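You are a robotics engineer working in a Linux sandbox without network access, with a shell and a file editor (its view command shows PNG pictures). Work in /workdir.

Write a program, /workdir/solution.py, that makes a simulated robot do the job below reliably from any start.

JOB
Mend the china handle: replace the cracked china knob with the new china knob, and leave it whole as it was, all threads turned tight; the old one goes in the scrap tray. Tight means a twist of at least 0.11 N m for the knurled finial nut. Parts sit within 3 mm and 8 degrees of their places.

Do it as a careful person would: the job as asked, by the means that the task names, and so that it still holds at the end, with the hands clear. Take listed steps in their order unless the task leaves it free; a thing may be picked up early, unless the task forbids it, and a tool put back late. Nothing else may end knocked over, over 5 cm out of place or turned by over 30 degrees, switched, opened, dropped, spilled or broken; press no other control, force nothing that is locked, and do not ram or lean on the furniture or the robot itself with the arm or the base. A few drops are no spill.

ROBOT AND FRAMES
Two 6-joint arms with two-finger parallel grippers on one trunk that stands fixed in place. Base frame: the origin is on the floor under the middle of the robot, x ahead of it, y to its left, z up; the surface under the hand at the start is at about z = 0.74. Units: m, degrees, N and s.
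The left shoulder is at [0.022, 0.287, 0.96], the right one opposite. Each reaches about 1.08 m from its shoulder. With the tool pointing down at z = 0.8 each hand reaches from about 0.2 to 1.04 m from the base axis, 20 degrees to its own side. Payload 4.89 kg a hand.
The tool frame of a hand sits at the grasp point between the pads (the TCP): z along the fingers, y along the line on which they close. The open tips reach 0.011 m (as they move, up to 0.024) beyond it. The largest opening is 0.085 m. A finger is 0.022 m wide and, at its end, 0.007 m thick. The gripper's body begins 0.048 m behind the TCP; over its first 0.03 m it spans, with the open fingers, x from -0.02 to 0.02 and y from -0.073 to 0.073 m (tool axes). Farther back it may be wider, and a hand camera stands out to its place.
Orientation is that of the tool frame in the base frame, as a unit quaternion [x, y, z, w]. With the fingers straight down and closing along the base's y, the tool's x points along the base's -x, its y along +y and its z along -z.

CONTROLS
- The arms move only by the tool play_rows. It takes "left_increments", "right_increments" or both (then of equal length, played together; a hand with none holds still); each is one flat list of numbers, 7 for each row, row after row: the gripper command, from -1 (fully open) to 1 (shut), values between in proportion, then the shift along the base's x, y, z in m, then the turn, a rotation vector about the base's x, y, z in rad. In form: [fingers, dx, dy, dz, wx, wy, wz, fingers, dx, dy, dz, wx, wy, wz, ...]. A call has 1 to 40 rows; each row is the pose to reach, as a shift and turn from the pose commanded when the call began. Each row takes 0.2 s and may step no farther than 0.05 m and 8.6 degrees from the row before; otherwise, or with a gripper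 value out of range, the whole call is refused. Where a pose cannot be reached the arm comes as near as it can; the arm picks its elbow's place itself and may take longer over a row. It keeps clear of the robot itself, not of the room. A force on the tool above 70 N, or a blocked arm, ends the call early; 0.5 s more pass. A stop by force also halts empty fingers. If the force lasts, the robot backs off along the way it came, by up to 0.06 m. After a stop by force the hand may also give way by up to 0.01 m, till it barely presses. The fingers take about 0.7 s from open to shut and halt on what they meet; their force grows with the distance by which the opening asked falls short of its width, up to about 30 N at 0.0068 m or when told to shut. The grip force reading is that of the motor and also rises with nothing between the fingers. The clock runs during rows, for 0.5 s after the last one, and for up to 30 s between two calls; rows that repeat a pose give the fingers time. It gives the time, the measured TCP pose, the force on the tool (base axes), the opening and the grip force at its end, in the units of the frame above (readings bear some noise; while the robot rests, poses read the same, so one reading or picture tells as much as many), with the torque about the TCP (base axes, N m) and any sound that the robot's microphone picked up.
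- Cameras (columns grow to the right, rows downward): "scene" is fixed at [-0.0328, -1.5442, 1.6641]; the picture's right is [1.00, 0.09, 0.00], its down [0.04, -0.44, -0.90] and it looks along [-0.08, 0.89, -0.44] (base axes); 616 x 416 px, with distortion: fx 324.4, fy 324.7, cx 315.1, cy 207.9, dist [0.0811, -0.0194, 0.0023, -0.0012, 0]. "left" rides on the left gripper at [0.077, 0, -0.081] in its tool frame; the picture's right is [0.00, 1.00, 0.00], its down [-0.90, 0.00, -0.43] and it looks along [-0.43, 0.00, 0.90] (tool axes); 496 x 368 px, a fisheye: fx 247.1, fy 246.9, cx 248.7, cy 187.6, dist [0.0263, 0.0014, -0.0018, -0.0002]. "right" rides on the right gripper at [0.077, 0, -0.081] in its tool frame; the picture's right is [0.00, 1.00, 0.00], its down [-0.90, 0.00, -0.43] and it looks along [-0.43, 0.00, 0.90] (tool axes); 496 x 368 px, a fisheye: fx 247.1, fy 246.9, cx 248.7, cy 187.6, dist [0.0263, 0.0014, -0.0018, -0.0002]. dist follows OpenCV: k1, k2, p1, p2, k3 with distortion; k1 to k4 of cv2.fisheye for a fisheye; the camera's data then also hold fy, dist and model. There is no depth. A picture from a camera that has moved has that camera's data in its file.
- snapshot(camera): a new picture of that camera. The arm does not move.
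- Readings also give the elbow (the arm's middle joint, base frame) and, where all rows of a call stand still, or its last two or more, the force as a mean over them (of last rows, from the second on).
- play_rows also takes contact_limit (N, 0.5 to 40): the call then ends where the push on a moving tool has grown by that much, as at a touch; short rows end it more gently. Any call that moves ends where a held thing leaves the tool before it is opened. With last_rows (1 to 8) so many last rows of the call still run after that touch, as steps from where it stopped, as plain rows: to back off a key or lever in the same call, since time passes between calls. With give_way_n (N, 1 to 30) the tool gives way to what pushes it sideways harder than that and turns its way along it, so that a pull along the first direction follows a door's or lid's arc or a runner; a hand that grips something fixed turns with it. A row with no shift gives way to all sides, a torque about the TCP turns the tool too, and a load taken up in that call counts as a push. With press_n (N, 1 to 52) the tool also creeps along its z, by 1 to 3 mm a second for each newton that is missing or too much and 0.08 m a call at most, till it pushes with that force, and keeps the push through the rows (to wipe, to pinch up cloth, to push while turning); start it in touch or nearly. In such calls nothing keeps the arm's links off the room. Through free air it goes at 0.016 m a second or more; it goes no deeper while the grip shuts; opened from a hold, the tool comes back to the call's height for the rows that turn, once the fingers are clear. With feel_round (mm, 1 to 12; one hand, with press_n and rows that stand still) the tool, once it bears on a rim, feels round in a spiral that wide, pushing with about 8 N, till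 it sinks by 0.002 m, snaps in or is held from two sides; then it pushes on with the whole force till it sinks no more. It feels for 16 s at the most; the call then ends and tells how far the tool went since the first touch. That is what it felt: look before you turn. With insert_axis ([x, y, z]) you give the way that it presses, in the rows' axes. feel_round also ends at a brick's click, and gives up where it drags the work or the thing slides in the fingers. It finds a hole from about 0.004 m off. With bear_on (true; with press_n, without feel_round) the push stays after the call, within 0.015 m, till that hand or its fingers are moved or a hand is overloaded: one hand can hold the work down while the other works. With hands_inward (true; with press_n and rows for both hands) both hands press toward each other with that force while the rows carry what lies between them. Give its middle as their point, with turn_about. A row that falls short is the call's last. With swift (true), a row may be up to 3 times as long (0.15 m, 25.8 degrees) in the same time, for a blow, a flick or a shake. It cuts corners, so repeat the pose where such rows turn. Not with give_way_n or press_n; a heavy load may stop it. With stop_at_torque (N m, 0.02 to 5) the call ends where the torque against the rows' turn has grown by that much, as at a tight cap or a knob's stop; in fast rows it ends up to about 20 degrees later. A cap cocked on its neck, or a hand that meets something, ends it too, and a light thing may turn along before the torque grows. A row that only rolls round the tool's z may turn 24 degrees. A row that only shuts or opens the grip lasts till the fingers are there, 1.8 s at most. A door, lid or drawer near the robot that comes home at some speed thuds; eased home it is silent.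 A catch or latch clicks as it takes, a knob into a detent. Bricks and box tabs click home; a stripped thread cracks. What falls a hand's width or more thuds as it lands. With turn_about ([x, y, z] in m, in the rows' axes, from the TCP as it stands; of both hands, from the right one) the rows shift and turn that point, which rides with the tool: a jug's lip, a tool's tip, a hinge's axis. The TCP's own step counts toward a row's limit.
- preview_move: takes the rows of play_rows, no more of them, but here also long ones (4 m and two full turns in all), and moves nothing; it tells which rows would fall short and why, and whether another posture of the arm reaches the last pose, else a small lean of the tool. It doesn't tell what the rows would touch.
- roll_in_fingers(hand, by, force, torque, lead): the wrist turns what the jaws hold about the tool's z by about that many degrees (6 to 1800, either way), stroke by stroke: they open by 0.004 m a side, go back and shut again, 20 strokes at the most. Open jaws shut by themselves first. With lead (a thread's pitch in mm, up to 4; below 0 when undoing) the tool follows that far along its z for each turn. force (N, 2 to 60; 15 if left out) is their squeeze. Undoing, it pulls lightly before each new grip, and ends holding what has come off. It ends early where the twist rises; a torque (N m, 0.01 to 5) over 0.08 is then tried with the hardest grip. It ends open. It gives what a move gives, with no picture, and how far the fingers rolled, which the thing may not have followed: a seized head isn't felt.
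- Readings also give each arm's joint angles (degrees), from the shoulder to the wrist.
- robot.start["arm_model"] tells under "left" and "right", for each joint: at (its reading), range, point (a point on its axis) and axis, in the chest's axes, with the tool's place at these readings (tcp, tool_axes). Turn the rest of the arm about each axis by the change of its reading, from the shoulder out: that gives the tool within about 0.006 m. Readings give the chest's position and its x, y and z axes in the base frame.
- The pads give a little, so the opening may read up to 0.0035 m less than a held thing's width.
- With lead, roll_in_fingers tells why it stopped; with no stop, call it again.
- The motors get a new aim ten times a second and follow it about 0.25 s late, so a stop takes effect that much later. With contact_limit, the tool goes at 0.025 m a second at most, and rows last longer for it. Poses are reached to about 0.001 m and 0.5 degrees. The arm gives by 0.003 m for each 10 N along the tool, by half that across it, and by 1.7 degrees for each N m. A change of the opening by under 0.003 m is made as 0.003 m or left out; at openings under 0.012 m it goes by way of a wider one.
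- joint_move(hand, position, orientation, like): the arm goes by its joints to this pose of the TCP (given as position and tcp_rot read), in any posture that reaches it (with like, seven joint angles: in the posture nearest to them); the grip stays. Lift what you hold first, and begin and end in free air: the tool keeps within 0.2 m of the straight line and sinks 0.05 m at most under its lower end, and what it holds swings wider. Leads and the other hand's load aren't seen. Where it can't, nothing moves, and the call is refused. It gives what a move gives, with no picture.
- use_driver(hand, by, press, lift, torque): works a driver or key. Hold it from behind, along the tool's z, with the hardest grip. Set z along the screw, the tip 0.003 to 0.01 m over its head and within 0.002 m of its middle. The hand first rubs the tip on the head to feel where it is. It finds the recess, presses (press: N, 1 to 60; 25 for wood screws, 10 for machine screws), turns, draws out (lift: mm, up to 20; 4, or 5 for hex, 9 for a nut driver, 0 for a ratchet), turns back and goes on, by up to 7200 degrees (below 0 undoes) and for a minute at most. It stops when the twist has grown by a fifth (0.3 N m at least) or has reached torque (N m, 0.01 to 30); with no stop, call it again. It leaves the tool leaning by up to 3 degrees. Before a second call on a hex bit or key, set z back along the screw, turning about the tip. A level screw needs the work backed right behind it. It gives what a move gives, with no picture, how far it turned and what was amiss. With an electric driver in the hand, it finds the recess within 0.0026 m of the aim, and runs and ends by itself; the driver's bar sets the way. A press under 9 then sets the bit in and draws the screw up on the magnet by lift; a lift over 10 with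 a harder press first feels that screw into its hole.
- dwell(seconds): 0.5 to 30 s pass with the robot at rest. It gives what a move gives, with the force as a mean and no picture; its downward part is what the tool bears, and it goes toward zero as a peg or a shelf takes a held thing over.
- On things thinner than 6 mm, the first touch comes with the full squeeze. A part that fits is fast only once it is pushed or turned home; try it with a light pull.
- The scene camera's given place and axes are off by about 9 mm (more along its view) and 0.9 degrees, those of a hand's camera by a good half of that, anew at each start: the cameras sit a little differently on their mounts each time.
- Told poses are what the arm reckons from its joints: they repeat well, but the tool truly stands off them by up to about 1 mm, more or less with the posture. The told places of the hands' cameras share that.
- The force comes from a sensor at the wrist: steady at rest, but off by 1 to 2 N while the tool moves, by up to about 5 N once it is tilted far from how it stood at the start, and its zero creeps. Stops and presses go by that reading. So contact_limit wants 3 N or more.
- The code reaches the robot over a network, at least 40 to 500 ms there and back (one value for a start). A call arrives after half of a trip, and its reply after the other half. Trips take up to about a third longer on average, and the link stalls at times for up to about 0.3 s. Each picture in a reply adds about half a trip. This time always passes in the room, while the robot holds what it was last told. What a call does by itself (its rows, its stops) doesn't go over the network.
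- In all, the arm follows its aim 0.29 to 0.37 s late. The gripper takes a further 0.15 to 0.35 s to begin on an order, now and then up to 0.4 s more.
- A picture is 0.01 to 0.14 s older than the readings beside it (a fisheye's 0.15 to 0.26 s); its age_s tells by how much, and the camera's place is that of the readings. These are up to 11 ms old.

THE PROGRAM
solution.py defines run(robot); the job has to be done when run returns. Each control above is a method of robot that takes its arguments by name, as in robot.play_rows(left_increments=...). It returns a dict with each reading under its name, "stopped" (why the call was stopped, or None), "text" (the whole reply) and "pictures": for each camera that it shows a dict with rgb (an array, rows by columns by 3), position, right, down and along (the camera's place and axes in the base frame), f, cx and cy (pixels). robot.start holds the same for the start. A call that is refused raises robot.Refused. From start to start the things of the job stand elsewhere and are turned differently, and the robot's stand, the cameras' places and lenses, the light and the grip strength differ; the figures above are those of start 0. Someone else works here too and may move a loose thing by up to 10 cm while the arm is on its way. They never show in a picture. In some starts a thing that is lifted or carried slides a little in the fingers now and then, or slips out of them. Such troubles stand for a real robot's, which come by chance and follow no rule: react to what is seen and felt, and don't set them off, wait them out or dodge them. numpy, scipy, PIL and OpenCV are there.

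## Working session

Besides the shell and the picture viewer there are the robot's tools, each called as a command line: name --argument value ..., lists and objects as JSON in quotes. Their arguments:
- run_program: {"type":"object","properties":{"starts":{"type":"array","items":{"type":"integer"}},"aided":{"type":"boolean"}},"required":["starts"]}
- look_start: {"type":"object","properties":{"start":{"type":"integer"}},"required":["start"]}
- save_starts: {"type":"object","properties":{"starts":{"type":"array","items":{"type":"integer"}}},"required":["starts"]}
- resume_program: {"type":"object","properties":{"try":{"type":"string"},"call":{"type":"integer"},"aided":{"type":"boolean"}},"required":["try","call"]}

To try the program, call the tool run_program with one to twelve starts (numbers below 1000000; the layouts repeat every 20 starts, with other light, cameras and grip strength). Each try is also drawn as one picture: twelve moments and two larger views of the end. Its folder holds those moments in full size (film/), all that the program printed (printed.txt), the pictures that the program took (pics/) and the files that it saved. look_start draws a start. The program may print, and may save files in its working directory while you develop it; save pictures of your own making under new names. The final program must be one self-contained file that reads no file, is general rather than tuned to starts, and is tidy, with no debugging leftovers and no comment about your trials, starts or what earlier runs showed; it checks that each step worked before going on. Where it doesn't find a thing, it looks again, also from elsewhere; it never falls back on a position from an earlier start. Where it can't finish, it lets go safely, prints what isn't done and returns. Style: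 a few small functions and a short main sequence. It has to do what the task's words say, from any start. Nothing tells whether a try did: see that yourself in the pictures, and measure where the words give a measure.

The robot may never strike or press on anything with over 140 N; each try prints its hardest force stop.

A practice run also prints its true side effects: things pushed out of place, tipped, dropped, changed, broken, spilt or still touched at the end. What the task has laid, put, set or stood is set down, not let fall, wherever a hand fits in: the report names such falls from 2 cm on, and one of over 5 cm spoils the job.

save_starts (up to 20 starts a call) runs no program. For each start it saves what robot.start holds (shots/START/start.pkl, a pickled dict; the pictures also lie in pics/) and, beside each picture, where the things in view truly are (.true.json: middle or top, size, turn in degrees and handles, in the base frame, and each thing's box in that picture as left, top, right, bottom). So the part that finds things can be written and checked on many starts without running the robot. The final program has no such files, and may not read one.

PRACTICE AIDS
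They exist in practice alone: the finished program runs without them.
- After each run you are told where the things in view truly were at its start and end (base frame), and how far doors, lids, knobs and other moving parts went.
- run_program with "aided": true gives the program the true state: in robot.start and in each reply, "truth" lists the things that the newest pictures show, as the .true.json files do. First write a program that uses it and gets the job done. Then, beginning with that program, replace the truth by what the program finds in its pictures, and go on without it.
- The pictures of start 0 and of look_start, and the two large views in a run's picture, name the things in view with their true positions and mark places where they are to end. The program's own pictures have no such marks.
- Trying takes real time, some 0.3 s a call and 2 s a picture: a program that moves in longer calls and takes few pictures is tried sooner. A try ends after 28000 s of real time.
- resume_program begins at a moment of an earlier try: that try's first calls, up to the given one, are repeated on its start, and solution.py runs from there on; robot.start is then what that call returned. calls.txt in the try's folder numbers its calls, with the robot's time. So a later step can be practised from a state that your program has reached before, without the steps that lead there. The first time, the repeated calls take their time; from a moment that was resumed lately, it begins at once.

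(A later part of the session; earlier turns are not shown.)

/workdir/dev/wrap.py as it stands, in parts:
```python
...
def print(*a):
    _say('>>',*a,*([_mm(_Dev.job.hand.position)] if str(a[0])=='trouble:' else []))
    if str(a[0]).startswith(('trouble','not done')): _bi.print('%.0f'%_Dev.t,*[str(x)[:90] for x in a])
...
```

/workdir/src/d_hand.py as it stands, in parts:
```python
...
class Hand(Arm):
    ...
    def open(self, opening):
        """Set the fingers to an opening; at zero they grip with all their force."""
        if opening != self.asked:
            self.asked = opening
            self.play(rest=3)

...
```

run_program --starts '[23,24,25,26,30,31,32,33,34,35,37,38]' --aided true

```text
start 23: the program ran to its end; ended at 890 s after 280 calls; force stops 0; side effects: none; picture: runs/022_start23/film.png
truly, at the start (base frame, m): china knob middle [0.445, -0.02, 0.753], turned 125.0 degrees; brass collar middle [0.56, 0.18, 0.888], turned -90.0 degrees; knurled finial nut middle [0.56, 0.18, 0.901], turned -90.0 degrees; cracked china knob middle [0.56, 0.18, 0.87], turned -90.0 degrees; scrap tray top [0.573, -0.02, 0.753], turned 70.0 degrees; painted drawer middle [0.56, 0.235, 0.829], turned -90.0 degrees; scrap tray middle [0.573, -0.02, 0.76], turned 70.0 degrees; drawer work board middle [0.58, 0.2, 0.759], turned -90.0 degrees
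truly, at the end (base frame, m): china knob middle [0.56, 0.179, 0.87], turned 125.0 degrees; brass collar middle [0.559, 0.179, 0.888], turned 89.0 degrees; knurled finial nut middle [0.56, 0.179, 0.901], turned -118.0 degrees; cracked china knob middle [0.572, -0.02, 0.766], turned -45.0 degrees; scrap tray top [0.573, -0.02, 0.753], turned 70.0 degrees; scrap tray middle [0.573, -0.02, 0.76], turned 70.0 degrees; painted drawer middle [0.56, 0.234, 0.829], turned -90.0 degrees; drawer knob leaflet middle [0.822, 0.084, 0.873], turned -90.0 degrees; drawer work board middle [0.58, 0.2, 0.759], turned -90.0 degrees

start 24: the program ran to its end; ended at 1090 s after 349 calls; force stops 0; side effects: none; picture: runs/022_start24/film.png
truly, at the start (base frame, m): china knob middle [0.64, -0.005, 0.762], turned -86.0 degrees; brass collar middle [0.56, 0.03, 0.888], turned -90.0 degrees; knurled finial nut middle [0.56, 0.03, 0.901], turned -90.0 degrees; cracked china knob middle [0.56, 0.03, 0.87], turned -90.0 degrees; scrap tray top [0.611, -0.118, 0.753], turned 95.0 degrees; painted drawer middle [0.56, 0.085, 0.829], turned -90.0 degrees; scrap tray middle [0.611, -0.118, 0.76], turned 95.0 degrees; drawer work board middle [0.58, 0.05, 0.759], turned -90.0 degrees; drawer knob leaflet middle [0.857, 0.066, 0.873], turned -88.0 degrees
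truly, at the end (base frame, m): china knob middle [0.56, 0.03, 0.87], turned -80.0 degrees; brass collar middle [0.56, 0.03, 0.888], turned -92.0 degrees; knurled finial nut middle [0.56, 0.03, 0.901], turned -115.0 degrees; cracked china knob middle [0.611, -0.116, 0.766], turned -136.0 degrees; scrap tray top [0.611, -0.118, 0.753], turned 95.0 degrees; scrap tray middle [0.611, -0.118, 0.76], turned 95.0 degrees; painted drawer middle [0.56, 0.085, 0.829], turned -90.0 degrees; drawer work board middle [0.58, 0.05, 0.759], turned -90.0 degrees; drawer knob leaflet middle [0.857, 0.066, 0.873], turned -88.0 degrees
471 trouble: stopped in row 4 (right hand): the held thing left the tool; the commanded pose is now the

start 25: the program ran to its end; ended at 788 s after 257 calls; force stops 0; side effects: none; picture: runs/022_start25/film.png
truly, at the start (base frame, m): china knob middle [0.497, -0.101, 0.753], turned -59.0 degrees; brass collar middle [0.61, 0.08, 0.888], turned -90.0 degrees; knurled finial nut middle [0.61, 0.08, 0.901], turned -90.0 degrees; cracked china knob middle [0.61, 0.08, 0.87], turned -90.0 degrees; scrap tray top [0.622, -0.13, 0.753], turned -125.0 degrees; scrap tray middle [0.622, -0.13, 0.76], turned -125.0 degrees; painted drawer middle [0.61, 0.135, 0.829], turned -90.0 degrees
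truly, at the end (base frame, m): china knob middle [0.497, -0.101, 0.753], turned -59.0 degrees; brass collar middle [0.456, 0.18, 0.744], turned -145.0 degrees; knurled finial nut middle [0.634, 0.134, 0.863], turned -3.0 degrees; cracked china knob middle [0.597, 0.139, 0.869], turned -162.0 degrees; scrap tray top [0.622, -0.13, 0.753], turned -125.0 degrees; painted drawer middle [0.61, 0.135, 0.829], turned -90.0 degrees; drawer work board middle [0.63, 0.1, 0.759], turned -90.0 degrees; scrap tray middle [0.622, -0.13, 0.76], turned -125.0 degrees
325 trouble: the hand met something on its way down
387 trouble: the hand met something on its way down
448 trouble: the hand met something on its way down
504 trouble: stopped in row 5 (left hand): the held thing left the tool; the commanded pose is now the 
571 trouble: the hand met something on its way down
633 trouble: the hand met something on its way down
695 trouble: the hand met something on its way down
756 trouble: the hand met something on its way down
788 not done: take off the collar
788 not done: lay the cracked knob in the scrap tray
788 not done: fit the new knob
788 not done: fit the collar
788 not done: screw the nut on
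788 not done: turn the nut tight
788 not done: see that the cracked knob still lies in the tray

start 26: the program ran to its end; ended at 959 s after 278 calls; force stops 0; side effects: none; picture: runs/022_start26/film.png
truly, at the start (base frame, m): china knob middle [0.689, -0.117, 0.762], turned 45.0 degrees; brass collar middle [0.71, 0.03, 0.888], turned -90.0 degrees; knurled finial nut middle [0.71, 0.03, 0.901], turned -90.0 degrees; cracked china knob middle [0.71, 0.03, 0.87], turned -90.0 degrees; scrap tray top [0.78, -0.15, 0.753], turned -90.0 degrees; painted drawer middle [0.71, 0.085, 0.829], turned -90.0 degrees; drawer work board middle [0.73, 0.05, 0.759], turned -90.0 degrees; scrap tray middle [0.78, -0.15, 0.76], turned -90.0 degrees
truly, at the end (base frame, m): china knob middle [0.711, 0.029, 0.87], turned 44.0 degrees; brass collar middle [0.711, 0.03, 0.888], turned -90.0 degrees; knurled finial nut middle [0.71, 0.029, 0.901], turned 55.0 degrees; cracked china knob middle [0.779, -0.15, 0.766], turned -135.0 degrees; scrap tray top [0.78, -0.15, 0.753], turned -90.0 degrees; scrap tray middle [0.78, -0.15, 0.76], turned -90.0 degrees; painted drawer middle [0.711, 0.084, 0.829], turned -90.0 degrees; drawer knob leaflet middle [1.01, -0.022, 0.873], turned -87.0 degrees; drawer work board middle [0.73, 0.05, 0.759], turned -90.0 degrees

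start 30: the program ran to its end; ended at 863 s after 277 calls; force stops 0; side effects: none; picture: runs/022_start30/film.png
truly, at the start (base frame, m): china knob middle [0.584, -0.106, 0.762], turned -132.0 degrees; brass collar middle [0.61, 0.08, 0.888], turned -90.0 degrees; knurled finial nut middle [0.61, 0.08, 0.901], turned -90.0 degrees; cracked china knob middle [0.61, 0.08, 0.87], turned -90.0 degrees; scrap tray top [0.68, -0.1, 0.753], turned -90.0 degrees; painted drawer middle [0.61, 0.135, 0.829], turned -90.0 degrees; scrap tray middle [0.68, -0.1, 0.76], turned -90.0 degrees; drawer work board middle [0.63, 0.1, 0.759], turned -90.0 degrees
truly, at the end (base frame, m): china knob middle [0.61, 0.08, 0.87], turned -132.0 degrees; brass collar middle [0.61, 0.08, 0.888], turned -92.0 degrees; knurled finial nut middle [0.61, 0.081, 0.901], turned 63.0 degrees; cracked china knob middle [0.679, -0.099, 0.766], turned -135.0 degrees; scrap tray top [0.68, -0.1, 0.753], turned -90.0 degrees; scrap tray middle [0.68, -0.1, 0.76], turned -90.0 degrees; drawer knob leaflet middle [0.893, -0.006, 0.873], turned -94.0 degrees; painted drawer middle [0.61, 0.136, 0.829], turned -90.0 degrees; drawer work board middle [0.63, 0.1, 0.759], turned -90.0 degrees

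start 31: the program ran to its end; ended at 931 s after 276 calls; force stops 0; side effects: none; picture: runs/022_start31/film.png
truly, at the start (base frame, m): china knob middle [0.477, -0.151, 0.762], turned 45.0 degrees; brass collar middle [0.56, 0.03, 0.888], turned -90.0 degrees; knurled finial nut middle [0.56, 0.03, 0.901], turned -90.0 degrees; cracked china knob middle [0.56, 0.03, 0.87], turned -90.0 degrees; scrap tray top [0.587, -0.154, 0.753], turned -71.0 degrees; painted drawer middle [0.56, 0.085, 0.829], turned -90.0 degrees; scrap tray middle [0.587, -0.154, 0.76], turned -71.0 degrees; drawer work board middle [0.58, 0.05, 0.759], turned -90.0 degrees; drawer knob leaflet middle [0.813, -0.02, 0.873], turned -91.0 degrees
truly, at the end (base frame, m): china knob middle [0.559, 0.029, 0.87], turned 44.0 degrees; brass collar middle [0.559, 0.03, 0.888], turned -91.0 degrees; knurled finial nut middle [0.559, 0.029, 0.901], turned 62.0 degrees; cracked china knob middle [0.586, -0.154, 0.766], turned -137.0 degrees; scrap tray top [0.587, -0.154, 0.753], turned -71.0 degrees; scrap tray middle [0.587, -0.154, 0.76], turned -71.0 degrees; painted drawer middle [0.559, 0.084, 0.829], turned -90.0 degrees; drawer knob leaflet middle [0.813, -0.02, 0.873], turned -91.0 degrees; drawer work board middle [0.58, 0.05, 0.759], turned -90.0 degrees

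start 32: the program ran to its end; ended at 874 s after 275 calls; force stops 0; side effects: none; picture: runs/022_start32/film.png
truly, at the start (base frame, m): china knob middle [0.474, 0.048, 0.762], turned -34.0 degrees; brass collar middle [0.56, 0.18, 0.888], turned -90.0 degrees; knurled finial nut middle [0.56, 0.18, 0.901], turned -90.0 degrees; cracked china knob middle [0.56, 0.18, 0.87], turned -90.0 degrees; scrap tray top [0.63, 0.0, 0.753], turned -90.0 degrees; painted drawer middle [0.56, 0.235, 0.829], turned -90.0 degrees; scrap tray middle [0.63, 0.0, 0.76], turned -90.0 degrees; drawer work board middle [0.58, 0.2, 0.759], turned -90.0 degrees
truly, at the end (base frame, m): china knob middle [0.56, 0.18, 0.87], turned -45.0 degrees; brass collar middle [0.56, 0.18, 0.888], turned -91.0 degrees; knurled finial nut middle [0.56, 0.18, 0.901], turned 65.0 degrees; cracked china knob middle [0.629, 0.0, 0.766], turned -135.0 degrees; scrap tray top [0.63, 0.0, 0.753], turned -90.0 degrees; scrap tray middle [0.63, 0.0, 0.76], turned -90.0 degrees; drawer knob leaflet middle [0.839, 0.089, 0.873], turned -84.0 degrees; painted drawer middle [0.56, 0.235, 0.829], turned -90.0 degrees; drawer work board middle [0.58, 0.2, 0.759], turned -90.0 degrees

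start 33: the program ran to its end; ended at 1109 s after 328 calls; force stops 0; side effects: none; picture: runs/022_start33/film.png
truly, at the start (base frame, m): china knob middle [0.497, -0.03, 0.753], turned -119.0 degrees; brass collar middle [0.61, 0.13, 0.888], turned -90.0 degrees; knurled finial nut middle [0.61, 0.13, 0.901], turned -90.0 degrees; cracked china knob middle [0.61, 0.13, 0.87], turned -90.0 degrees; scrap tray top [0.607, -0.07, 0.753], turned 113.0 degrees; painted drawer middle [0.61, 0.185, 0.829], turned -90.0 degrees; scrap tray middle [0.607, -0.07, 0.76], turned 113.0 degrees
truly, at the end (base frame, m): china knob middle [0.609, 0.129, 0.87], turned -119.0 degrees; brass collar middle [0.609, 0.13, 0.888], turned -110.0 degrees; knurled finial nut middle [0.61, 0.13, 0.901], turned 54.0 degrees; cracked china knob middle [0.607, -0.069, 0.766], turned 72.0 degrees; scrap tray top [0.607, -0.07, 0.753], turned 113.0 degrees; scrap tray middle [0.607, -0.07, 0.76], turned 113.0 degrees; painted drawer middle [0.61, 0.185, 0.829], turned -90.0 degrees; drawer work board middle [0.63, 0.15, 0.759], turned -90.0 degrees; drawer knob leaflet middle [0.894, 0.14, 0.873], turned -83.0 degrees
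382 trouble: the cracked knob is not where it was

start 34: the program ran to its end; ended at 892 s after 278 calls; force stops 0; side effects: none; picture: runs/022_start34/film.png
truly, at the start (base frame, m): china knob middle [0.598, -0.085, 0.753], turned -29.0 degrees; brass collar middle [0.71, 0.03, 0.888], turned -90.0 degrees; knurled finial nut middle [0.71, 0.03, 0.901], turned -90.0 degrees; cracked china knob middle [0.71, 0.03, 0.87], turned -90.0 degrees; scrap tray top [0.78, -0.15, 0.753], turned -90.0 degrees; painted drawer middle [0.71, 0.085, 0.829], turned -90.0 degrees; drawer work board middle [0.73, 0.05, 0.759], turned -90.0 degrees
truly, at the end (base frame, m): china knob middle [0.71, 0.03, 0.87], turned -31.0 degrees; brass collar middle [0.71, 0.03, 0.888], turned 89.0 degrees; knurled finial nut middle [0.71, 0.03, 0.901], turned 55.0 degrees; cracked china knob middle [0.779, -0.15, 0.766], turned -41.0 degrees; scrap tray top [0.78, -0.15, 0.753], turned -90.0 degrees; scrap tray middle [0.78, -0.15, 0.76], turned -90.0 degrees; drawer knob leaflet middle [0.968, -0.008, 0.873], turned -91.0 degrees; painted drawer middle [0.71, 0.085, 0.829], turned -90.0 degrees; drawer work board middle [0.73, 0.05, 0.759], turned -90.0 degrees

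start 35: the program ran to its end; ended at 720 s after 258 calls; force stops 0; side effects: none; picture: runs/022_start35/film.png
truly, at the start (base frame, m): china knob middle [0.645, 0.078, 0.762], turned -91.0 degrees; brass collar middle [0.56, 0.13, 0.888], turned -90.0 degrees; knurled finial nut middle [0.56, 0.13, 0.901], turned -90.0 degrees; cracked china knob middle [0.56, 0.13, 0.87], turned -90.0 degrees; scrap tray top [0.63, -0.05, 0.753], turned -90.0 degrees; drawer knob leaflet middle [0.84, 0.205, 0.873], turned -97.0 degrees; painted drawer middle [0.56, 0.185, 0.829], turned -90.0 degrees; scrap tray middle [0.63, -0.05, 0.76], turned -90.0 degrees; drawer work board middle [0.58, 0.15, 0.759], turned -90.0 degrees
truly, at the end (base frame, m): china knob middle [0.645, 0.078, 0.762], turned -91.0 degrees; brass collar middle [0.536, 0.186, 0.858], turned 180.0 degrees; knurled finial nut middle [0.583, 0.185, 0.863], turned -15.0 degrees; cracked china knob middle [0.63, -0.048, 0.766], turned -135.0 degrees; scrap tray top [0.63, -0.05, 0.753], turned -90.0 degrees; painted drawer middle [0.56, 0.186, 0.829], turned -90.0 degrees; drawer work board middle [0.58, 0.15, 0.759], turned -90.0 degrees; scrap tray middle [0.63, -0.05, 0.76], turned -90.0 degrees; drawer knob leaflet middle [0.84, 0.205, 0.873], turned -97.0 degrees
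454 trouble: the new knob is not where it was
491 trouble: the new knob is not where it was
529 trouble: the new knob is not where it was
566 trouble: the new knob is not where it was
604 trouble: the new knob is not where it was
642 trouble: the new knob is not where it was
679 trouble: the new knob is not where it was
716 trouble: the new knob is not where it was
720 not done: fit the new knob
720 not done: fit the collar
720 not done: screw the nut on
720 not done: turn the nut tight
720 not done: see that the cracked knob still lies in the tray

start 37: the program ran to its end; ended at 990 s after 333 calls; force stops 0; side effects: none; picture: runs/022_start37/film.png
truly, at the start (base frame, m): china knob middle [0.537, -0.1, 0.762], turned -77.0 degrees; brass collar middle [0.56, 0.03, 0.888], turned -90.0 degrees; knurled finial nut middle [0.56, 0.03, 0.901], turned -90.0 degrees; cracked china knob middle [0.56, 0.03, 0.87], turned -90.0 degrees; scrap tray top [0.63, -0.15, 0.753], turned -90.0 degrees; painted drawer middle [0.56, 0.085, 0.829], turned -90.0 degrees; scrap tray middle [0.63, -0.15, 0.76], turned -90.0 degrees; drawer work board middle [0.58, 0.05, 0.759], turned -90.0 degrees; drawer knob leaflet middle [0.856, 0.027, 0.873], turned -91.0 degrees
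truly, at the end (base frame, m): china knob middle [0.561, 0.03, 0.87], turned -119.0 degrees; brass collar middle [0.561, 0.03, 0.888], turned -90.0 degrees; knurled finial nut middle [0.561, 0.03, 0.901], turned 65.0 degrees; cracked china knob middle [0.617, -0.156, 0.768], turned -164.0 degrees; scrap tray top [0.63, -0.15, 0.753], turned -90.0 degrees; scrap tray middle [0.63, -0.15, 0.76], turned -90.0 degrees; painted drawer middle [0.561, 0.085, 0.829], turned -90.0 degrees; drawer work board middle [0.58, 0.05, 0.759], turned -90.0 degrees; drawer knob leaflet middle [0.856, 0.027, 0.873], turned -91.0 degrees
340 trouble: the cracked knob is not where it was

start 38: the program ran to its end; ended at 883 s after 276 calls; force stops 0; side effects: none; picture: runs/022_start38/film.png
truly, at the start (base frame, m): china knob middle [0.592, -0.114, 0.762], turned -94.0 degrees; brass collar middle [0.61, 0.08, 0.888], turned -90.0 degrees; knurled finial nut middle [0.61, 0.08, 0.901], turned -90.0 degrees; cracked china knob middle [0.61, 0.08, 0.87], turned -90.0 degrees; scrap tray top [0.68, -0.1, 0.753], turned -90.0 degrees; painted drawer middle [0.61, 0.135, 0.829], turned -90.0 degrees; scrap tray middle [0.68, -0.1, 0.76], turned -90.0 degrees; drawer work board middle [0.63, 0.1, 0.759], turned -90.0 degrees
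truly, at the end (base frame, m): china knob middle [0.611, 0.079, 0.87], turned -94.0 degrees; brass collar middle [0.611, 0.079, 0.888], turned 90.0 degrees; knurled finial nut middle [0.611, 0.079, 0.901], turned -113.0 degrees; cracked china knob middle [0.68, -0.101, 0.766], turned -44.0 degrees; scrap tray top [0.68, -0.1, 0.753], turned -90.0 degrees; scrap tray middle [0.68, -0.1, 0.76], turned -90.0 degrees; painted drawer middle [0.611, 0.134, 0.829], turned -90.0 degrees; drawer work board middle [0.63, 0.1, 0.759], turned -90.0 degrees; drawer knob leaflet middle [0.882, 0.156, 0.873], turned -92.0 degrees
```

```bash
cd /workdir/runs; echo 25; sed -n '14,75p' 022_start25/out.txt | cut -c1-200; echo 35;  sed -n '28,52p' 022_start35/out.txt | cut -c1-200
```

```text
25
 274.6 #50 roll -900 -720.0 it has come off its thread and is still held [0.6096, 0.0799, 0.9303] 0.0168
 277.1 #51 feel to 950.3 False [609.9, 80.0, 950.5] open 0.0168 32.7 F [0.0, -0.2, -0.6]
 278.5 #53 choose [633.7, 134.3, 880.5] yaw 90 lean 0 open 0.029 cost 0.46
 292.8 #58 feel to 868.5 True [633.9, 134.1, 881.4] open 0.0168 33.6 F [-0.4, 0.6, 0.6]
 296.5 #60 >> done: take off the nut
 297.8 #62 choose [609.9, 79.7, 910.4] yaw 0 lean 0 open 0.037 cost 1.59
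 306.4 #67 fit [14] collar at [609.3, 79.5, 887.5] tilt 0 head -67 score 0.97 ERR [-0.7, -0.5, -0.5] true tilt 0 moved [-0.7, -0.2, -0.0]
 312.0 #69 feel to 910.4 False [609.5, 79.8, 910.6] open 0.0368 0.1 F [-0.2, -0.1, 0.4]
 317.1 #71 feel to 938.5 False [609.3, 79.9, 938.6] open 0.0229 33.2 F [-0.5, 0.5, -0.7]
 318.5 #73 choose [587.8, 135.0, 880.2] yaw -90 lean 0 open 0.035 cost 0.99
 325.2 #75 feel to 905.2 True [587.8, 134.1, 914.1] open 0.0229 32.9 F [-0.5, 0.1, 0.1]
 325.2 #75 >> trouble: the hand met something on its way down [587.8, 134.1, 914.1]
 329.8 #76 feel to 963.5 False [588.0, 134.7, 963.7] open 0.0229 32.7 F [-0.1, -0.2, -0.6]
 329.8 #77 choose [456.6, 180.4, 766.2] yaw 0 lean 0 open 0.035 cost 0.01
 350.6 #82 feel to 754.2 True [456.5, 180.3, 766.7] open 0.0229 32.8 F [0.0, 0.1, 1.0]
 356.0 #86 choose [456.5, 180.3, 765.0] yaw 0 lean 0 open 0.037 cost 0.80
 367.8 #91 fit [15] collar at [456.8, 180.3, 743.5] tilt 0 head -3 score 0.89 ERR [-0.2, -0.7, -0.5] true tilt 0 moved [0.3, 0.0, 0.0]
 373.6 #93 feel to 765.0 False [456.4, 180.0, 765.0] open 0.038 0.1 F [-0.2, -0.5, 0.5]
 377.9 #95 feel to 776.9 False [456.5, 180.0, 776.8] open 0.0229 33.1 F [-0.4, 0.4, -0.9]
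 380.1 #97 choose [587.8, 135.0, 878.8] yaw -90 lean 0 open 0.035 cost 0.99
 386.9 #99 feel to 903.8 True [588.5, 135.0, 914.0] open 0.0229 32.7 F [-0.3, 0.1, 1.3]
 386.9 #99 >> trouble: the hand met something on its way down [588.5, 135.0, 914.0]
 391.4 #100 feel to 963.5 False [588.6, 134.9, 963.4] open 0.0229 32.7 F [-0.5, 0.1, -0.4]
 391.4 #101 choose [456.6, 180.4, 764.8] yaw 0 lean 0 open 0.035 cost 0.01
 412.2 #106 feel to 752.8 True [457.1, 180.2, 765.1] open 0.0229 32.9 F [0.2, -0.2, 0.4]
 417.6 #110 choose [457.1, 180.2, 765.0] yaw 0 lean 0 open 0.037 cost 0.80
 429.4 #115 fit [16] collar at [457.5, 180.0, 743.5] tilt 0 head -16 score 0.89 ERR [0.5, 0.0, -0.5] true tilt 0 moved [0.4, -0.2, 0.0]
 435.1 #117 feel to 765.0 False [457.3, 180.3, 765.2] open 0.038 0.0 F [-0.5, 0.2, 0.5]
 439.2 #119 feel to 777.2 False [457.4, 180.1, 777.3] open 0.0229 32.7 F [-0.1, 0.5, -0.7]
 441.4 #121 choose [587.8, 135.0, 878.8] yaw -90 lean 0 open 0.035 cost 0.99
 448.2 #123 feel to 903.8 True [588.5, 134.6, 914.0] open 0.0229 32.5 F [-0.5, -0.1, 1.5]
 448.2 #123 >> trouble: the hand met something on its way down [588.5, 134.6, 914.0]
 452.7 #124 feel to 963.5 False [588.1, 134.9, 963.6] open 0.0229 32.7 F [-0.2, -0.1, -0.7]
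 452.7 #125 choose [456.6, 180.4, 764.8] yaw 0 lean 0 open 0.035 cost 0.01
 473.2 #130 feel to 752.8 True [456.7, 180.2, 765.6] open 0.0229 32.8 F [0.0, -0.1, 0.7]
 478.7 #134 choose [456.8, 180.3, 765.0] yaw 0 lean 0 open 0.037 cost 0.80
 490.5 #139 fit [17] collar at [457.1, 179.9, 743.5] tilt 0 head -6 score 0.90 ERR [0.1, -0.1, -0.5] true tilt 0 moved [0.3, -0.4, 0.0]
 496.1 #141 feel to 765.0 False [457.3, 180.0, 765.7] open 0.038 0.1 F [-0.2, -0.1, 0.5]
 500.2 #143 feel to 777.7 False [457.3, 180.1, 776.9] open 0.0229 32.6 F [0.3, 0.1, -0.1]
 502.4 #145 choose [587.8, 135.0, 878.8] yaw -90 lean 0 open 0.035 cost 0.99
 504.2 #146 short [457.3, 179.7, 964.1] -> [587.8, 135.0, 963.5] err [-78.5, 27.4, 0.6] dt 1.8 [15.0, 6.8, 0.0, 109.9, 116.6, 90.3, -21.0] [-0.9, -0.2, 0.0] 
 504.2 #146 >> trouble: stopped in row 5 (left hand): the held thing left the tool; the commanded pose is now the measured one [509.3, 162.4, 964.1]
 537.5 #159 best [18, 19] collar at [487.8, 169.6, 744.8] tilt 0 head 101 score 0.75 ERR [-0.2, -0.4, 0.8] true tilt 0
 537.5 #160 choose [487.8, 169.6, 764.8] yaw 0 lean 0 open 0.037 cost 1.39
 552.2 #166 fit [20] collar at [488.7, 169.7, 743.4] tilt 0 head 98 score 0.89 ERR [0.7, -0.3, -0.6] true tilt 0 moved [0.9, 0.1, 0.0]
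 557.8 #168 feel to 764.9 False [488.7, 170.0, 764.8] open 0.0377 0.0 F [-0.3, 0.0, 0.2]
 562.1 #170 feel to 776.8 False [488.6, 170.1, 776.5] open 0.0229 33.0 F [-0.2, 0.0, -0.3]
 564.2 #172 choose [587.8, 135.0, 878.8] yaw 90 lean 0 open 0.035 cost 0.99
 571.0 #174 feel to 903.8 True [588.9, 135.5, 914.0] open 0.0223 33.1 F [0.0, 0.0, 1.6]
 571.0 #174 >> trouble: the hand met something on its way down [588.9, 135.5, 914.0]
 575.5 #175 feel to 963.5 False [588.6, 135.5, 963.5] open 0.0223 32.4 F [-0.4, -0.3, -0.4]
 575.5 #176 choose [456.6, 180.4, 764.8] yaw 0 lean 0 open 0.035 cost 0.01
 596.4 #181 feel to 752.8 True [456.3, 180.2, 765.0] open 0.0223 33.0 F [0.0, -0.7, 1.2]
 601.8 #185 choose [456.4, 180.1, 765.0] yaw 0 lean 0 open 0.037 cost 0.80
 613.6 #190 fit [21] collar at [456.3, 180.2, 743.5] tilt 0 head -8 score 0.89 ERR [0.3, 0.2, -0.5] true tilt 0 moved [-0.1, 0.1, 0.0]
 619.4 #192 feel to 765.0 False [456.9, 179.8, 764.7] open 0.038 0.1 F [-0.5, -0.4, -0.1]
 623.7 #194 feel to 776.6 False [456.7, 179.9, 776.7] open 0.022 33.1 F [-0.6, 0.2, -0.5]
 625.9 #196 choose [587.8, 135.0, 878.8] yaw -90 lean 0 open 0.035 cost 0.99
 632.6 #198 feel to 903.8 True [588.0, 135.1, 914.2] open 0.022 32.7 F [-0.5, -0.5, 1.3]
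 632.6 #198 >> trouble: the hand met something on its way down [588.0, 135.1, 914.2]
 637.1 #199 feel to 963.5 False [587.8, 135.3, 963.5] open 0.022 32.6 F [-0.3, 0.1, -0.4]
 637.1 #200 choose [456.6, 180.4, 764.8] yaw 0 lean 0 open 0.035 cost 0.01
35
 353.9 #88 feel to 891.0 False [559.6, 130.6, 890.6] open 0.0535 0.0 F [0.0, -0.7, 0.3]
 360.8 #90 feel to 945.9 False [559.7, 130.4, 945.8] open 0.0385 36.5 F [0.1, -0.7, -0.9]
 364.5 #93 tray [629.9, -49.2, 770.9] [0.63, -0.05, 0.76]
 364.5 #94 choose [629.9, -49.2, 787.0] yaw 0 lean 0 open 0.051 cost 0.49
 382.6 #99 feel to 775.0 True [630.1, -49.1, 786.9] open 0.0385 36.7 F [0.1, -0.7, 1.1]
 388.2 #103 tray [630.3, -49.7, 770.9] [0.63, -0.05, 0.76]
 415.2 #113 best [18, 19] cracked knob at [630.1, -48.2, 770.3] tilt 1 head -132 score 0.84 ERR [0.2, -0.1, 0.3] true tilt 0
 415.2 #113 wear 0.39 of 0.09
 415.2 #113 >> done: lay the cracked knob in the scrap tray
 437.9 #123 best [20, 21] new knob at [645.2, 78.0, 766.4] tilt 0 head -165 score 0.81 ERR [0.2, 0.1, 0.4] true tilt 0
 437.9 #123 wear 0.03 of 0.09
 437.9 #124 choose [645.2, 78.0, 783.1] yaw 0 lean 0 open 0.053 cost 0.55
 453.5 #130 fit [22] new knob at [645.6, 77.1, 766.5] tilt 0 head -165 score 0.13 ERR [0.6, -0.9, 0.5] true tilt 0 moved [0.4, -0.9, 0.0]
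 453.5 #130 >> trouble: the new knob is not where it was [644.9, 78.1, 827.8]
 475.6 #141 best [23, 24] new knob at [645.5, 78.0, 766.5] tilt 0 head -41 score 0.82 ERR [0.5, 0.0, 0.5] true tilt 0
 475.6 #141 wear 0.02 of 0.09
 475.6 #142 choose [645.5, 78.0, 783.0] yaw 0 lean 0 open 0.053 cost 0.52
 491.0 #148 fit [25] new knob at [645.6, 77.7, 766.5] tilt 0 head -43 score 0.15 ERR [0.6, -0.3, 0.5] true tilt 0 moved [0.1, -0.4, 0.0]
 491.0 #148 >> trouble: the new knob is not where it was [645.2, 78.2, 828.3]
 513.2 #159 best [26, 27] new knob at [645.4, 78.0, 766.8] tilt 0 head -112 score 0.82 ERR [0.4, 0.0, 0.8] true tilt 0
 513.2 #159 wear 0.03 of 0.09
 513.2 #160 choose [645.4, 78.0, 783.0] yaw 0 lean 0 open 0.053 cost 0.53
 528.8 #166 fit [28] new knob at [645.6, 77.7, 766.5] tilt 0 head -113 score 0.18 ERR [0.6, -0.3, 0.5] true tilt 0 moved [0.2, -0.3, 0.0]
 528.8 #166 >> trouble: the new knob is not where it was [645.2, 78.3, 828.3]
 551.0 #177 best [29, 30] new knob at [645.2, 78.0, 766.4] tilt 0 head -115 score 0.81 ERR [0.2, 0.1, 0.4] true tilt 0
```

```bash
cd /workdir/runs && echo 33; grep -n -B6 -A26 "trouble" 022_start33/out.txt | cut -c1-200; echo 37; grep -n -B6 -A22 "trouble" 022_start37/out.txt | cut -c1-200; for d in 022_*; do echo $d $(grep twist $d/out.txt | grep -v roll | awk '{print $NF}'); done
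```

```text
33
23- 341.2 #70 feel to 938.5 False [610.0, 130.5, 938.3] open 0.0229 23.8 F [-0.2, -0.4, -1.2]
24- 342.9 #72 choose [632.8, 185.2, 880.2] yaw 90 lean 0 open 0.035 cost 1.02
25- 361.3 #77 feel to 868.2 True [632.8, 184.9, 880.8] open 0.0223 23.8 F [-0.4, -0.5, -0.1]
26- 365.8 #79 >> done: take off the collar
27- 367.6 #81 choose [610.3, 130.0, 890.6] yaw -45 lean 0 open 0.053 cost 0.17
28- 382.5 #87 fit [15] cracked knob at [609.8, 130.1, 874.0] tilt 0 head -177 score 0.08 ERR [-165.2, 65.1, 117.0] true tilt 0 moved [-0.5, 0.0, -0.0]
29: 382.5 #87 >> trouble: the cracked knob is not where it was [610.0, 130.8, 935.8]
30- 404.8 #98 best [16, 17] cracked knob at [614.5, 129.6, 871.7] tilt 26 head 158 score 0.25 ERR [-158.9, 64.0, 115.1] true tilt 0
31- 470.7 #127 best [23, 24] cracked knob at [775.9, 65.2, 756.5] tilt 0 head -155 score 0.85 ERR [0.9, 0.2, -0.5] true tilt 0
32- 470.7 #127 wear 0.32 of 0.09
33- 470.7 #128 choose [775.9, 65.2, 773.6] yaw 0 lean 0 open 0.053 cost 8.88
34- 488.8 #134 fit [25] cracked knob at [775.5, 65.5, 757.0] tilt 0 head -163 score 0.76 ERR [0.5, 0.5, 0.0] true tilt 0 moved [-0.4, 0.3, -0.0]
35- 495.9 #136 feel to 773.6 False [775.9, 66.1, 774.1] open 0.0536 0.0 F [-0.3, -0.3, -0.4]
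36- 500.7 #138 feel to 786.2 False [775.7, 66.0, 785.4] open 0.0384 23.9 F [-0.5, 0.2, -1.3]
37- 505.7 #141 tray [607.6, -68.6, 770.5] [0.607, -0.07, 0.76]
38- 505.7 #142 choose [607.6, -68.6, 786.6] yaw 30 lean 0 open 0.051 cost 0.57
39- 526.7 #147 feel to 774.6 True [607.8, -68.8, 787.4] open 0.0381 23.5 F [0.4, -0.5, 0.4]
40- 533.6 #151 tray [607.6, -68.6, 770.5] [0.607, -0.07, 0.76]
41- 564.4 #161 best [28, 29] cracked knob at [607.9, -68.7, 769.7] tilt 1 head -130 score 0.87 ERR [1.0, 0.4, -0.3] true tilt 0
42- 564.4 #161 wear 0.32 of 0.09
43- 564.4 #161 >> done: lay the cracked knob in the scrap tray
44- 597.4 #171 best [30, 31] new knob at [497.3, -29.7, 756.7] tilt 0 head -160 score 0.83 ERR [0.4, 0.3, -0.3] true tilt 0
45- 597.4 #171 wear 0.00 of 0.09
46- 597.4 #172 choose [497.3, -29.7, 773.6] yaw 0 lean 0 open 0.053 cost 0.12
47- 615.5 #178 fit [32] new knob at [497.3, -29.9, 757.1] tilt 1 head -168 score 0.80 ERR [0.4, 0.1, 0.1] true tilt 0 moved [-0.0, -0.2, 0.0]
48- 622.4 #180 feel to 773.6 False [497.1, -29.8, 773.6] open 0.0533 0.1 F [-0.3, 0.0, -0.3]
49- 627.2 #182 feel to 785.6 False [497.0, -29.8, 785.6] open 0.0387 24.1 F [-0.1, -0.5, -0.8]
50- 639.9 #187 feel to 928.6 True [610.6, 134.0, 933.5] open 0.0387 23.6 F [-0.3, -0.1, 0.6]
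51- 646.5 #190 feel to 928.5 False [610.3, 129.9, 928.6] open 0.0387 23.4 F [-0.1, 0.0, -0.3]
52- 651.7 #191 feel to 894.5 False [609.9, 130.2, 894.3] open 0.0387 23.9 F [-0.6, -0.4, -0.2]
53- 653.8 #192 feel to 886.5 True [609.8, 130.0, 890.6] open 0.0387 23.9 F [-0.2, -0.1, 0.3]
54- 687.6 #209 fit [33, 34, 35] new knob at [610.1, 130.0, 874.4] tilt 0 head 65 score 0.71 ERR [0.1, -0.0, 0.4] true tilt 0 moved [-0.0, -0.1, 0.4]
55- 687.6 #209 check_stud True [610.2, 130.1, 853.5] drawer [0.61, 0.185, 0.829]
37
22- 304.7 #68 feel to 938.2 False [560.0, 30.7, 938.1] open 0.0227 32.6 F [0.2, 0.2, -1.1]
23- 306.0 #70 choose [537.1, 85.0, 880.1] yaw -90 lean 0 open 0.035 cost 1.08
24- 322.2 #75 feel to 868.1 True [537.0, 85.5, 880.0] open 0.0227 32.9 F [0.6, 0.7, 0.3]
25- 325.8 #77 >> done: take off the collar
26- 327.1 #79 choose [559.7, 29.8, 890.5] yaw 45 lean 0 open 0.053 cost 0.18
27- 339.6 #85 fit [15] cracked knob at [558.3, 31.4, 873.9] tilt 0 head 122 score 0.14 ERR [8.3, 101.4, 100.9] true tilt 99 moved [-1.3, 1.6, 0.0]
28: 339.6 #85 >> trouble: the cracked knob is not where it was [559.2, 29.2, 935.8]
29- 360.8 #97 best [16, 17] cracked knob at [561.9, 24.4, 871.9] tilt 70 head 103 score 0.25 ERR [12.8, 90.8, 101.5] true tilt 99
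30- 412.3 #123 best [24, 25] cracked knob at [547.2, -66.7, 768.1] tilt 102 head 128 score 0.84 ERR [-0.4, 0.2, -0.1] true tilt 99
31- 412.3 #123 wear 0.31 of 0.09
32- 412.3 #124 choose [547.4, -66.7, 784.9] yaw 90 lean 0 open 0.050 cost 21.31
33- 427.5 #130 fit [26] cracked knob at [547.4, -66.9, 768.0] tilt 102 head 128 score 0.86 ERR [-0.2, 0.0, -0.2] true tilt 99 moved [0.2, -0.2, 0.0]
34- 433.1 #132 feel to 784.9 False [547.4, -67.2, 785.6] open 0.0497 0.1 F [0.1, 0.5, 0.0]
35- 437.3 #134 feel to 796.8 False [547.0, -67.3, 796.8] open 0.0367 32.4 F [0.2, 0.0, -1.1]
36- 442.9 #137 tray [629.1, -149.5, 770.4] [0.63, -0.15, 0.76]
37- 442.9 #138 choose [619.4, -155.3, 784.1] yaw 30 lean -42 open 0.051 cost 0.80
38- 461.8 #143 feel to 772.1 True [619.3, -155.1, 784.8] open 0.0367 32.9 F [3.4, 2.5, -0.4]
39- 468.6 #147 tray [629.1, -149.8, 770.4] [0.63, -0.15, 0.76]
40- 495.0 #157 best [29, 30] cracked knob at [617.2, -159.8, 767.8] tilt 51 head -82 score 0.41 ERR [-0.2, -0.8, -2.7] true tilt 50
41- 524.4 #169 best [32, 33] cracked knob at [615.5, -153.4, 770.3] tilt 52 head 106 score 0.79 ERR [-0.6, -0.4, -0.2] true tilt 50
42- 524.4 #169 wear 0.37 of 0.09
43- 524.4 #169 >> done: lay the cracked knob in the scrap tray
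44- 555.1 #180 best [34, 35] new knob at [536.4, -102.2, 765.8] tilt 0 head -95 score 0.74 ERR [-0.6, -0.2, -0.2] true tilt 0
45- 555.1 #180 wear 0.00 of 0.09
46- 555.1 #181 choose [536.4, -102.2, 782.5] yaw 45 lean 0 open 0.053 cost 1.09
47- 570.2 #187 fit [36] new knob at [536.2, -102.5, 766.0] tilt 0 head -118 score 0.76 ERR [-0.8, -0.4, -0.0] true tilt 0 moved [-0.2, -0.3, 0.0]
48- 576.0 #189 feel to 782.5 False [536.4, -103.1, 782.4] open 0.0537 0.1 F [0.1, 0.0, -0.4]
49- 580.0 #191 feel to 794.3 False [536.3, -103.1, 793.7] open 0.0389 32.2 F [0.3, -0.1, -0.8]
50- 591.4 #196 feel to 928.5 True [559.6, 34.1, 933.2] open 0.0389 32.6 F [-0.1, -0.2, 0.4]
022_start23 0.03 0.03 0.04 0.04 0.14 0.19 0.27
022_start24 -0.01 -0.01 0.0 -0.01 0.07 0.14 0.18
022_start25
022_start26 0.01 0.0 0.0 0.01 0.06 0.03 0.0 0.1 0.18 0.21
022_start30 0.0 0.0 -0.01 0.0 0.09 0.18 0.2
022_start31 0.0 0.0 0.0 0.0 0.1 0.18 0.22
022_start32 0.0 0.01 0.0 0.01 0.18 0.18
022_start33 -0.01 -0.01 -0.01 -0.02 0.08 0.05 0.01 0.08 0.13 0.17
022_start34 -0.01 -0.01 -0.01 -0.01 0.06 0.03 0.08 0.16 0.2
022_start35
022_start37 0.05 0.04 0.04 0.04 0.14 0.18 0.22
022_start38 0.01 0.01 0.01 0.01 0.18 0.25
```

```bash
cd /workdir && sed -n '64,78p' runs/022_start25/calls.txt; cat > solution.py <<'EOF'
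import numpy as np
def run(robot):
    def show(tag):
        for cam in ('left','scene'):
            r=robot.snapshot(camera=cam)
            t={t['name']:(t['centre'],t['tilt']) for t in r.get('truth',[]) if 'centre' in t}
            if cam=='left' or 'cracked china knob' in t: print(tag,cam,t.get('cracked china knob'),t.get('brass collar'))
    show('after lift')
    robot.play_rows(left_increments=[1,0,0,0.025,0,0,0]*3); show('up')
    robot.play_rows(left_increments=[1,-.01,0.025,0,0,0,0]*3); show('side')
EOF
```

```text
64 303.5 s play_rows
65 305.1 s play_rows
66 306.4 s play_rows
67 306.5 s snapshot
68 307.9 s play_rows
69 312.0 s play_rows
70 314.0 s play_rows
71 317.1 s play_rows
72 318.5 s play_rows
73 318.6 s preview_move
74 322.1 s play_rows
75 325.2 s play_rows
76 329.8 s play_rows
77 330.1 s preview_move
78 333.6 s play_rows
```

resume_program --try "022_start25" --call 71 --aided true

```text
start 25: the program ran to its end; ended at 321 s after 8 calls; force stops 0; side effects: knob cap is still touched; picture: runs/023_start25/film.png
truly, at the start (base frame, m): china knob middle [0.497, -0.101, 0.753], turned -59.0 degrees; brass collar middle [0.61, 0.08, 0.888], turned -90.0 degrees; knurled finial nut middle [0.61, 0.08, 0.901], turned -90.0 degrees; cracked china knob middle [0.61, 0.08, 0.87], turned -90.0 degrees; scrap tray top [0.622, -0.13, 0.753], turned -125.0 degrees; scrap tray middle [0.622, -0.13, 0.76], turned -125.0 degrees; painted drawer middle [0.61, 0.135, 0.829], turned -90.0 degrees
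truly, at the end (base frame, m): china knob middle [0.497, -0.101, 0.753], turned -59.0 degrees; brass collar middle [0.599, 0.105, 0.941], turned -90.0 degrees; knurled finial nut middle [0.634, 0.134, 0.863], turned -3.0 degrees; cracked china knob middle [0.599, 0.104, 0.923], turned -90.0 degrees; scrap tray top [0.622, -0.13, 0.753], turned -125.0 degrees; painted drawer middle [0.61, 0.135, 0.829], turned -90.0 degrees; drawer work board middle [0.63, 0.1, 0.759], turned -90.0 degrees; scrap tray middle [0.622, -0.13, 0.76], turned -125.0 degrees; drawer knob leaflet middle [0.888, 0.088, 0.873], turned -89.0 degrees
after lift left ([0.61, 0.08, 0.898], 0) ([0.61, 0.08, 0.916], 0)
after lift scene ([0.61, 0.08, 0.898], 0) ([0.61, 0.08, 0.916], 0)
up left ([0.61, 0.08, 0.923], 0) ([0.61, 0.08, 0.941], 0)
up scene ([0.61, 0.08, 0.923], 0) ([0.61, 0.08, 0.941], 0)
side left ([0.599, 0.104, 0.923], 0) ([0.599, 0.105, 0.941], 0)
side scene ([0.599, 0.104, 0.923], 0) ([0.599, 0.105, 0.941], 0)
```

```bash
cd /workdir && ls runs/023_start25/pics runs/023_start25/film | head -40; cat > solution.py <<'EOF'
import numpy as np
from scipy.spatial.transform import Rotation as R
def run(robot):
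    robot.play_rows(left_increments=[1,0,0,0.04,0,0,0]*3)
    r=robot.play_rows(left_increments=[1,0,0,0.04,0,0,0]*3)
    print(r['left_position'],r['right_position'],r['left_ft_force'])
    c=np.array(r['left_position'])-[0,0,.035]
    # right hand level, fingers along +y, camera above; aim the camera at the load
    z=np.array([0.0,np.cos(.44),np.sin(.44)]); z=np.array([0,1.,0]); x=np.array([0,0,-1.]); y=np.cross(z,x)
    q=R.from_matrix(np.column_stack([x,y,z])).as_quat()
    try:
        robot.joint_move(hand='right',position=(c+[0,-.22,0.05]).tolist(),orientation=q.tolist())
        r=robot.joint_move(hand='right',position=(c+[0,-.075,0.03]).tolist(),orientation=q.tolist())
    except robot.Refused as e: print(e)
    r=robot.snapshot(camera='right')
    t={t['name']:(t['centre'],t['tilt']) for t in r.get('truth',[]) if 'centre' in t}
    print(t.get('cracked china knob'),t.get('brass collar'))
EOF
```

```text
runs/023_start25/film:
00_0s.png
01_12s.png
02_25s.png
03_40s.png
04_54s.png
05_66s.png
06_77s.png
07_152s.png
08_275s.png
09_306s.png
10_319s.png
11_321s.png

runs/023_start25/pics:
091_left.json
091_left.png
092_scene.json
092_scene.png
094_left.json
094_left.png
095_scene.json
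095_scene.png
097_left.json
097_left.png
098_scene.json
098_scene.png
```

resume_program --try "022_start25" --call 71 --aided true

```text
start 25: the program ran to its end; ended at 325 s after 5 calls; force stops 0; side effects: knob cap is still touched; picture: runs/024_start25/film.png
truly, at the start (base frame, m): china knob middle [0.497, -0.101, 0.753], turned -59.0 degrees; brass collar middle [0.61, 0.08, 0.888], turned -90.0 degrees; knurled finial nut middle [0.61, 0.08, 0.901], turned -90.0 degrees; cracked china knob middle [0.61, 0.08, 0.87], turned -90.0 degrees; scrap tray top [0.622, -0.13, 0.753], turned -125.0 degrees; scrap tray middle [0.622, -0.13, 0.76], turned -125.0 degrees; painted drawer middle [0.61, 0.135, 0.829], turned -90.0 degrees
truly, at the end (base frame, m): china knob middle [0.497, -0.101, 0.753], turned -59.0 degrees; brass collar middle [0.609, 0.08, 0.996], turned -90.0 degrees; knurled finial nut middle [0.654, 0.135, 0.863], turned -9.0 degrees; cracked china knob middle [0.597, 0.153, 0.867], turned 131.0 degrees; scrap tray top [0.622, -0.13, 0.753], turned -125.0 degrees; painted drawer middle [0.61, 0.135, 0.829], turned -90.0 degrees; drawer work board middle [0.63, 0.1, 0.759], turned -90.0 degrees; scrap tray middle [0.622, -0.13, 0.76], turned -125.0 degrees; drawer knob leaflet middle [0.888, 0.088, 0.873], turned -89.0 degrees
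[0.6089, 0.0798, 1.0188] [0.3998, -0.5997, 1.1501] [-0.4, 0.1, -1.0]
([0.597, 0.153, 0.867], 180) ([0.61, 0.08, 0.996], 0)
```

```bash
cd /workdir && ls runs/024_start25/pics; python -c "
from PIL import Image
import glob
a=[Image.open(f).convert('RGB') for f in ['runs/023_start25/pics/091_left.png','runs/023_start25/pics/097_left.png',sorted(glob.glob('runs/024_start25/pics/*right.png'))[-1]]]
W=Image.new('RGB',(1500,500))
W.paste(a[0].crop((168,170,328,330)).resize((500,500),Image.BICUBIC),(0,0));W.paste(a[1].crop((168,170,328,330)).resize((500,500),Image.BICUBIC),(500,0));W.paste(a[2],(1000,0));W.save('dev/m.png')"
```

```text
096_right.json
096_right.png
```

View /workdir/dev/m.png

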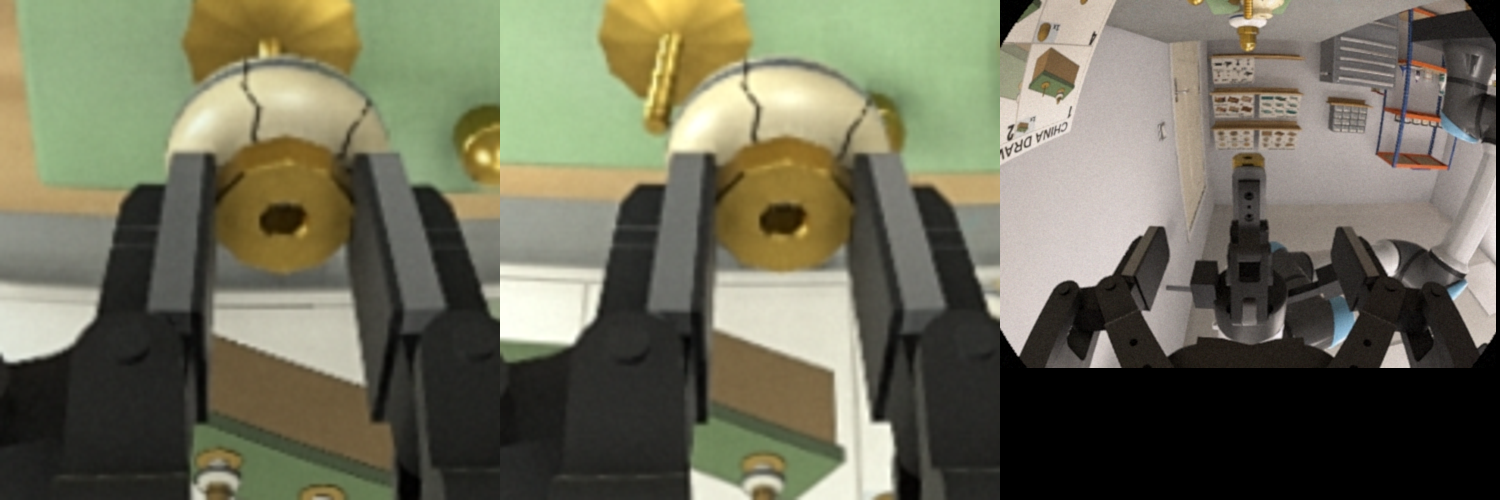

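```bash
cd /workdir && cat > solution.py <<'EOF'
import numpy as np
def run(robot):
    def go(g,dz=0,dx=0,dy=0,wz=0,n=3,tag='',**k):
        r=robot.play_rows(left_increments=[g,dx,dy,dz,0,0,wz]*n,**k)
        s=robot.snapshot(camera='left')
        t={t['name']:(t['centre'],t['tilt'],t['yaw']) for t in s.get('truth',[]) if 'centre' in t}
        print(tag,r['time_s'],r['left_position'],r['left_opening'],r['left_ft_force'],r['left_moment'],'K',t.get('cracked china knob'),'C',t.get('brass collar'))
    go(0.13,tag='open')
    go(1,tag='shut',n=5)
    for i in range(3): go(1,.001,tag='up1')
    for i in range(2): go(1,.004,tag='up4')
    go(1,n=30,tag='wait')
    go(1,wz=.14,tag='twist')
    go(1,wz=-.14,tag='twist')
    go(1,-.0105,tag='down')
    go(0.13,tag='open',n=5)
    go(1,tag='shut',n=5)
    go(1,.008,tag='up8')
EOF
```

```text
(no output)
```

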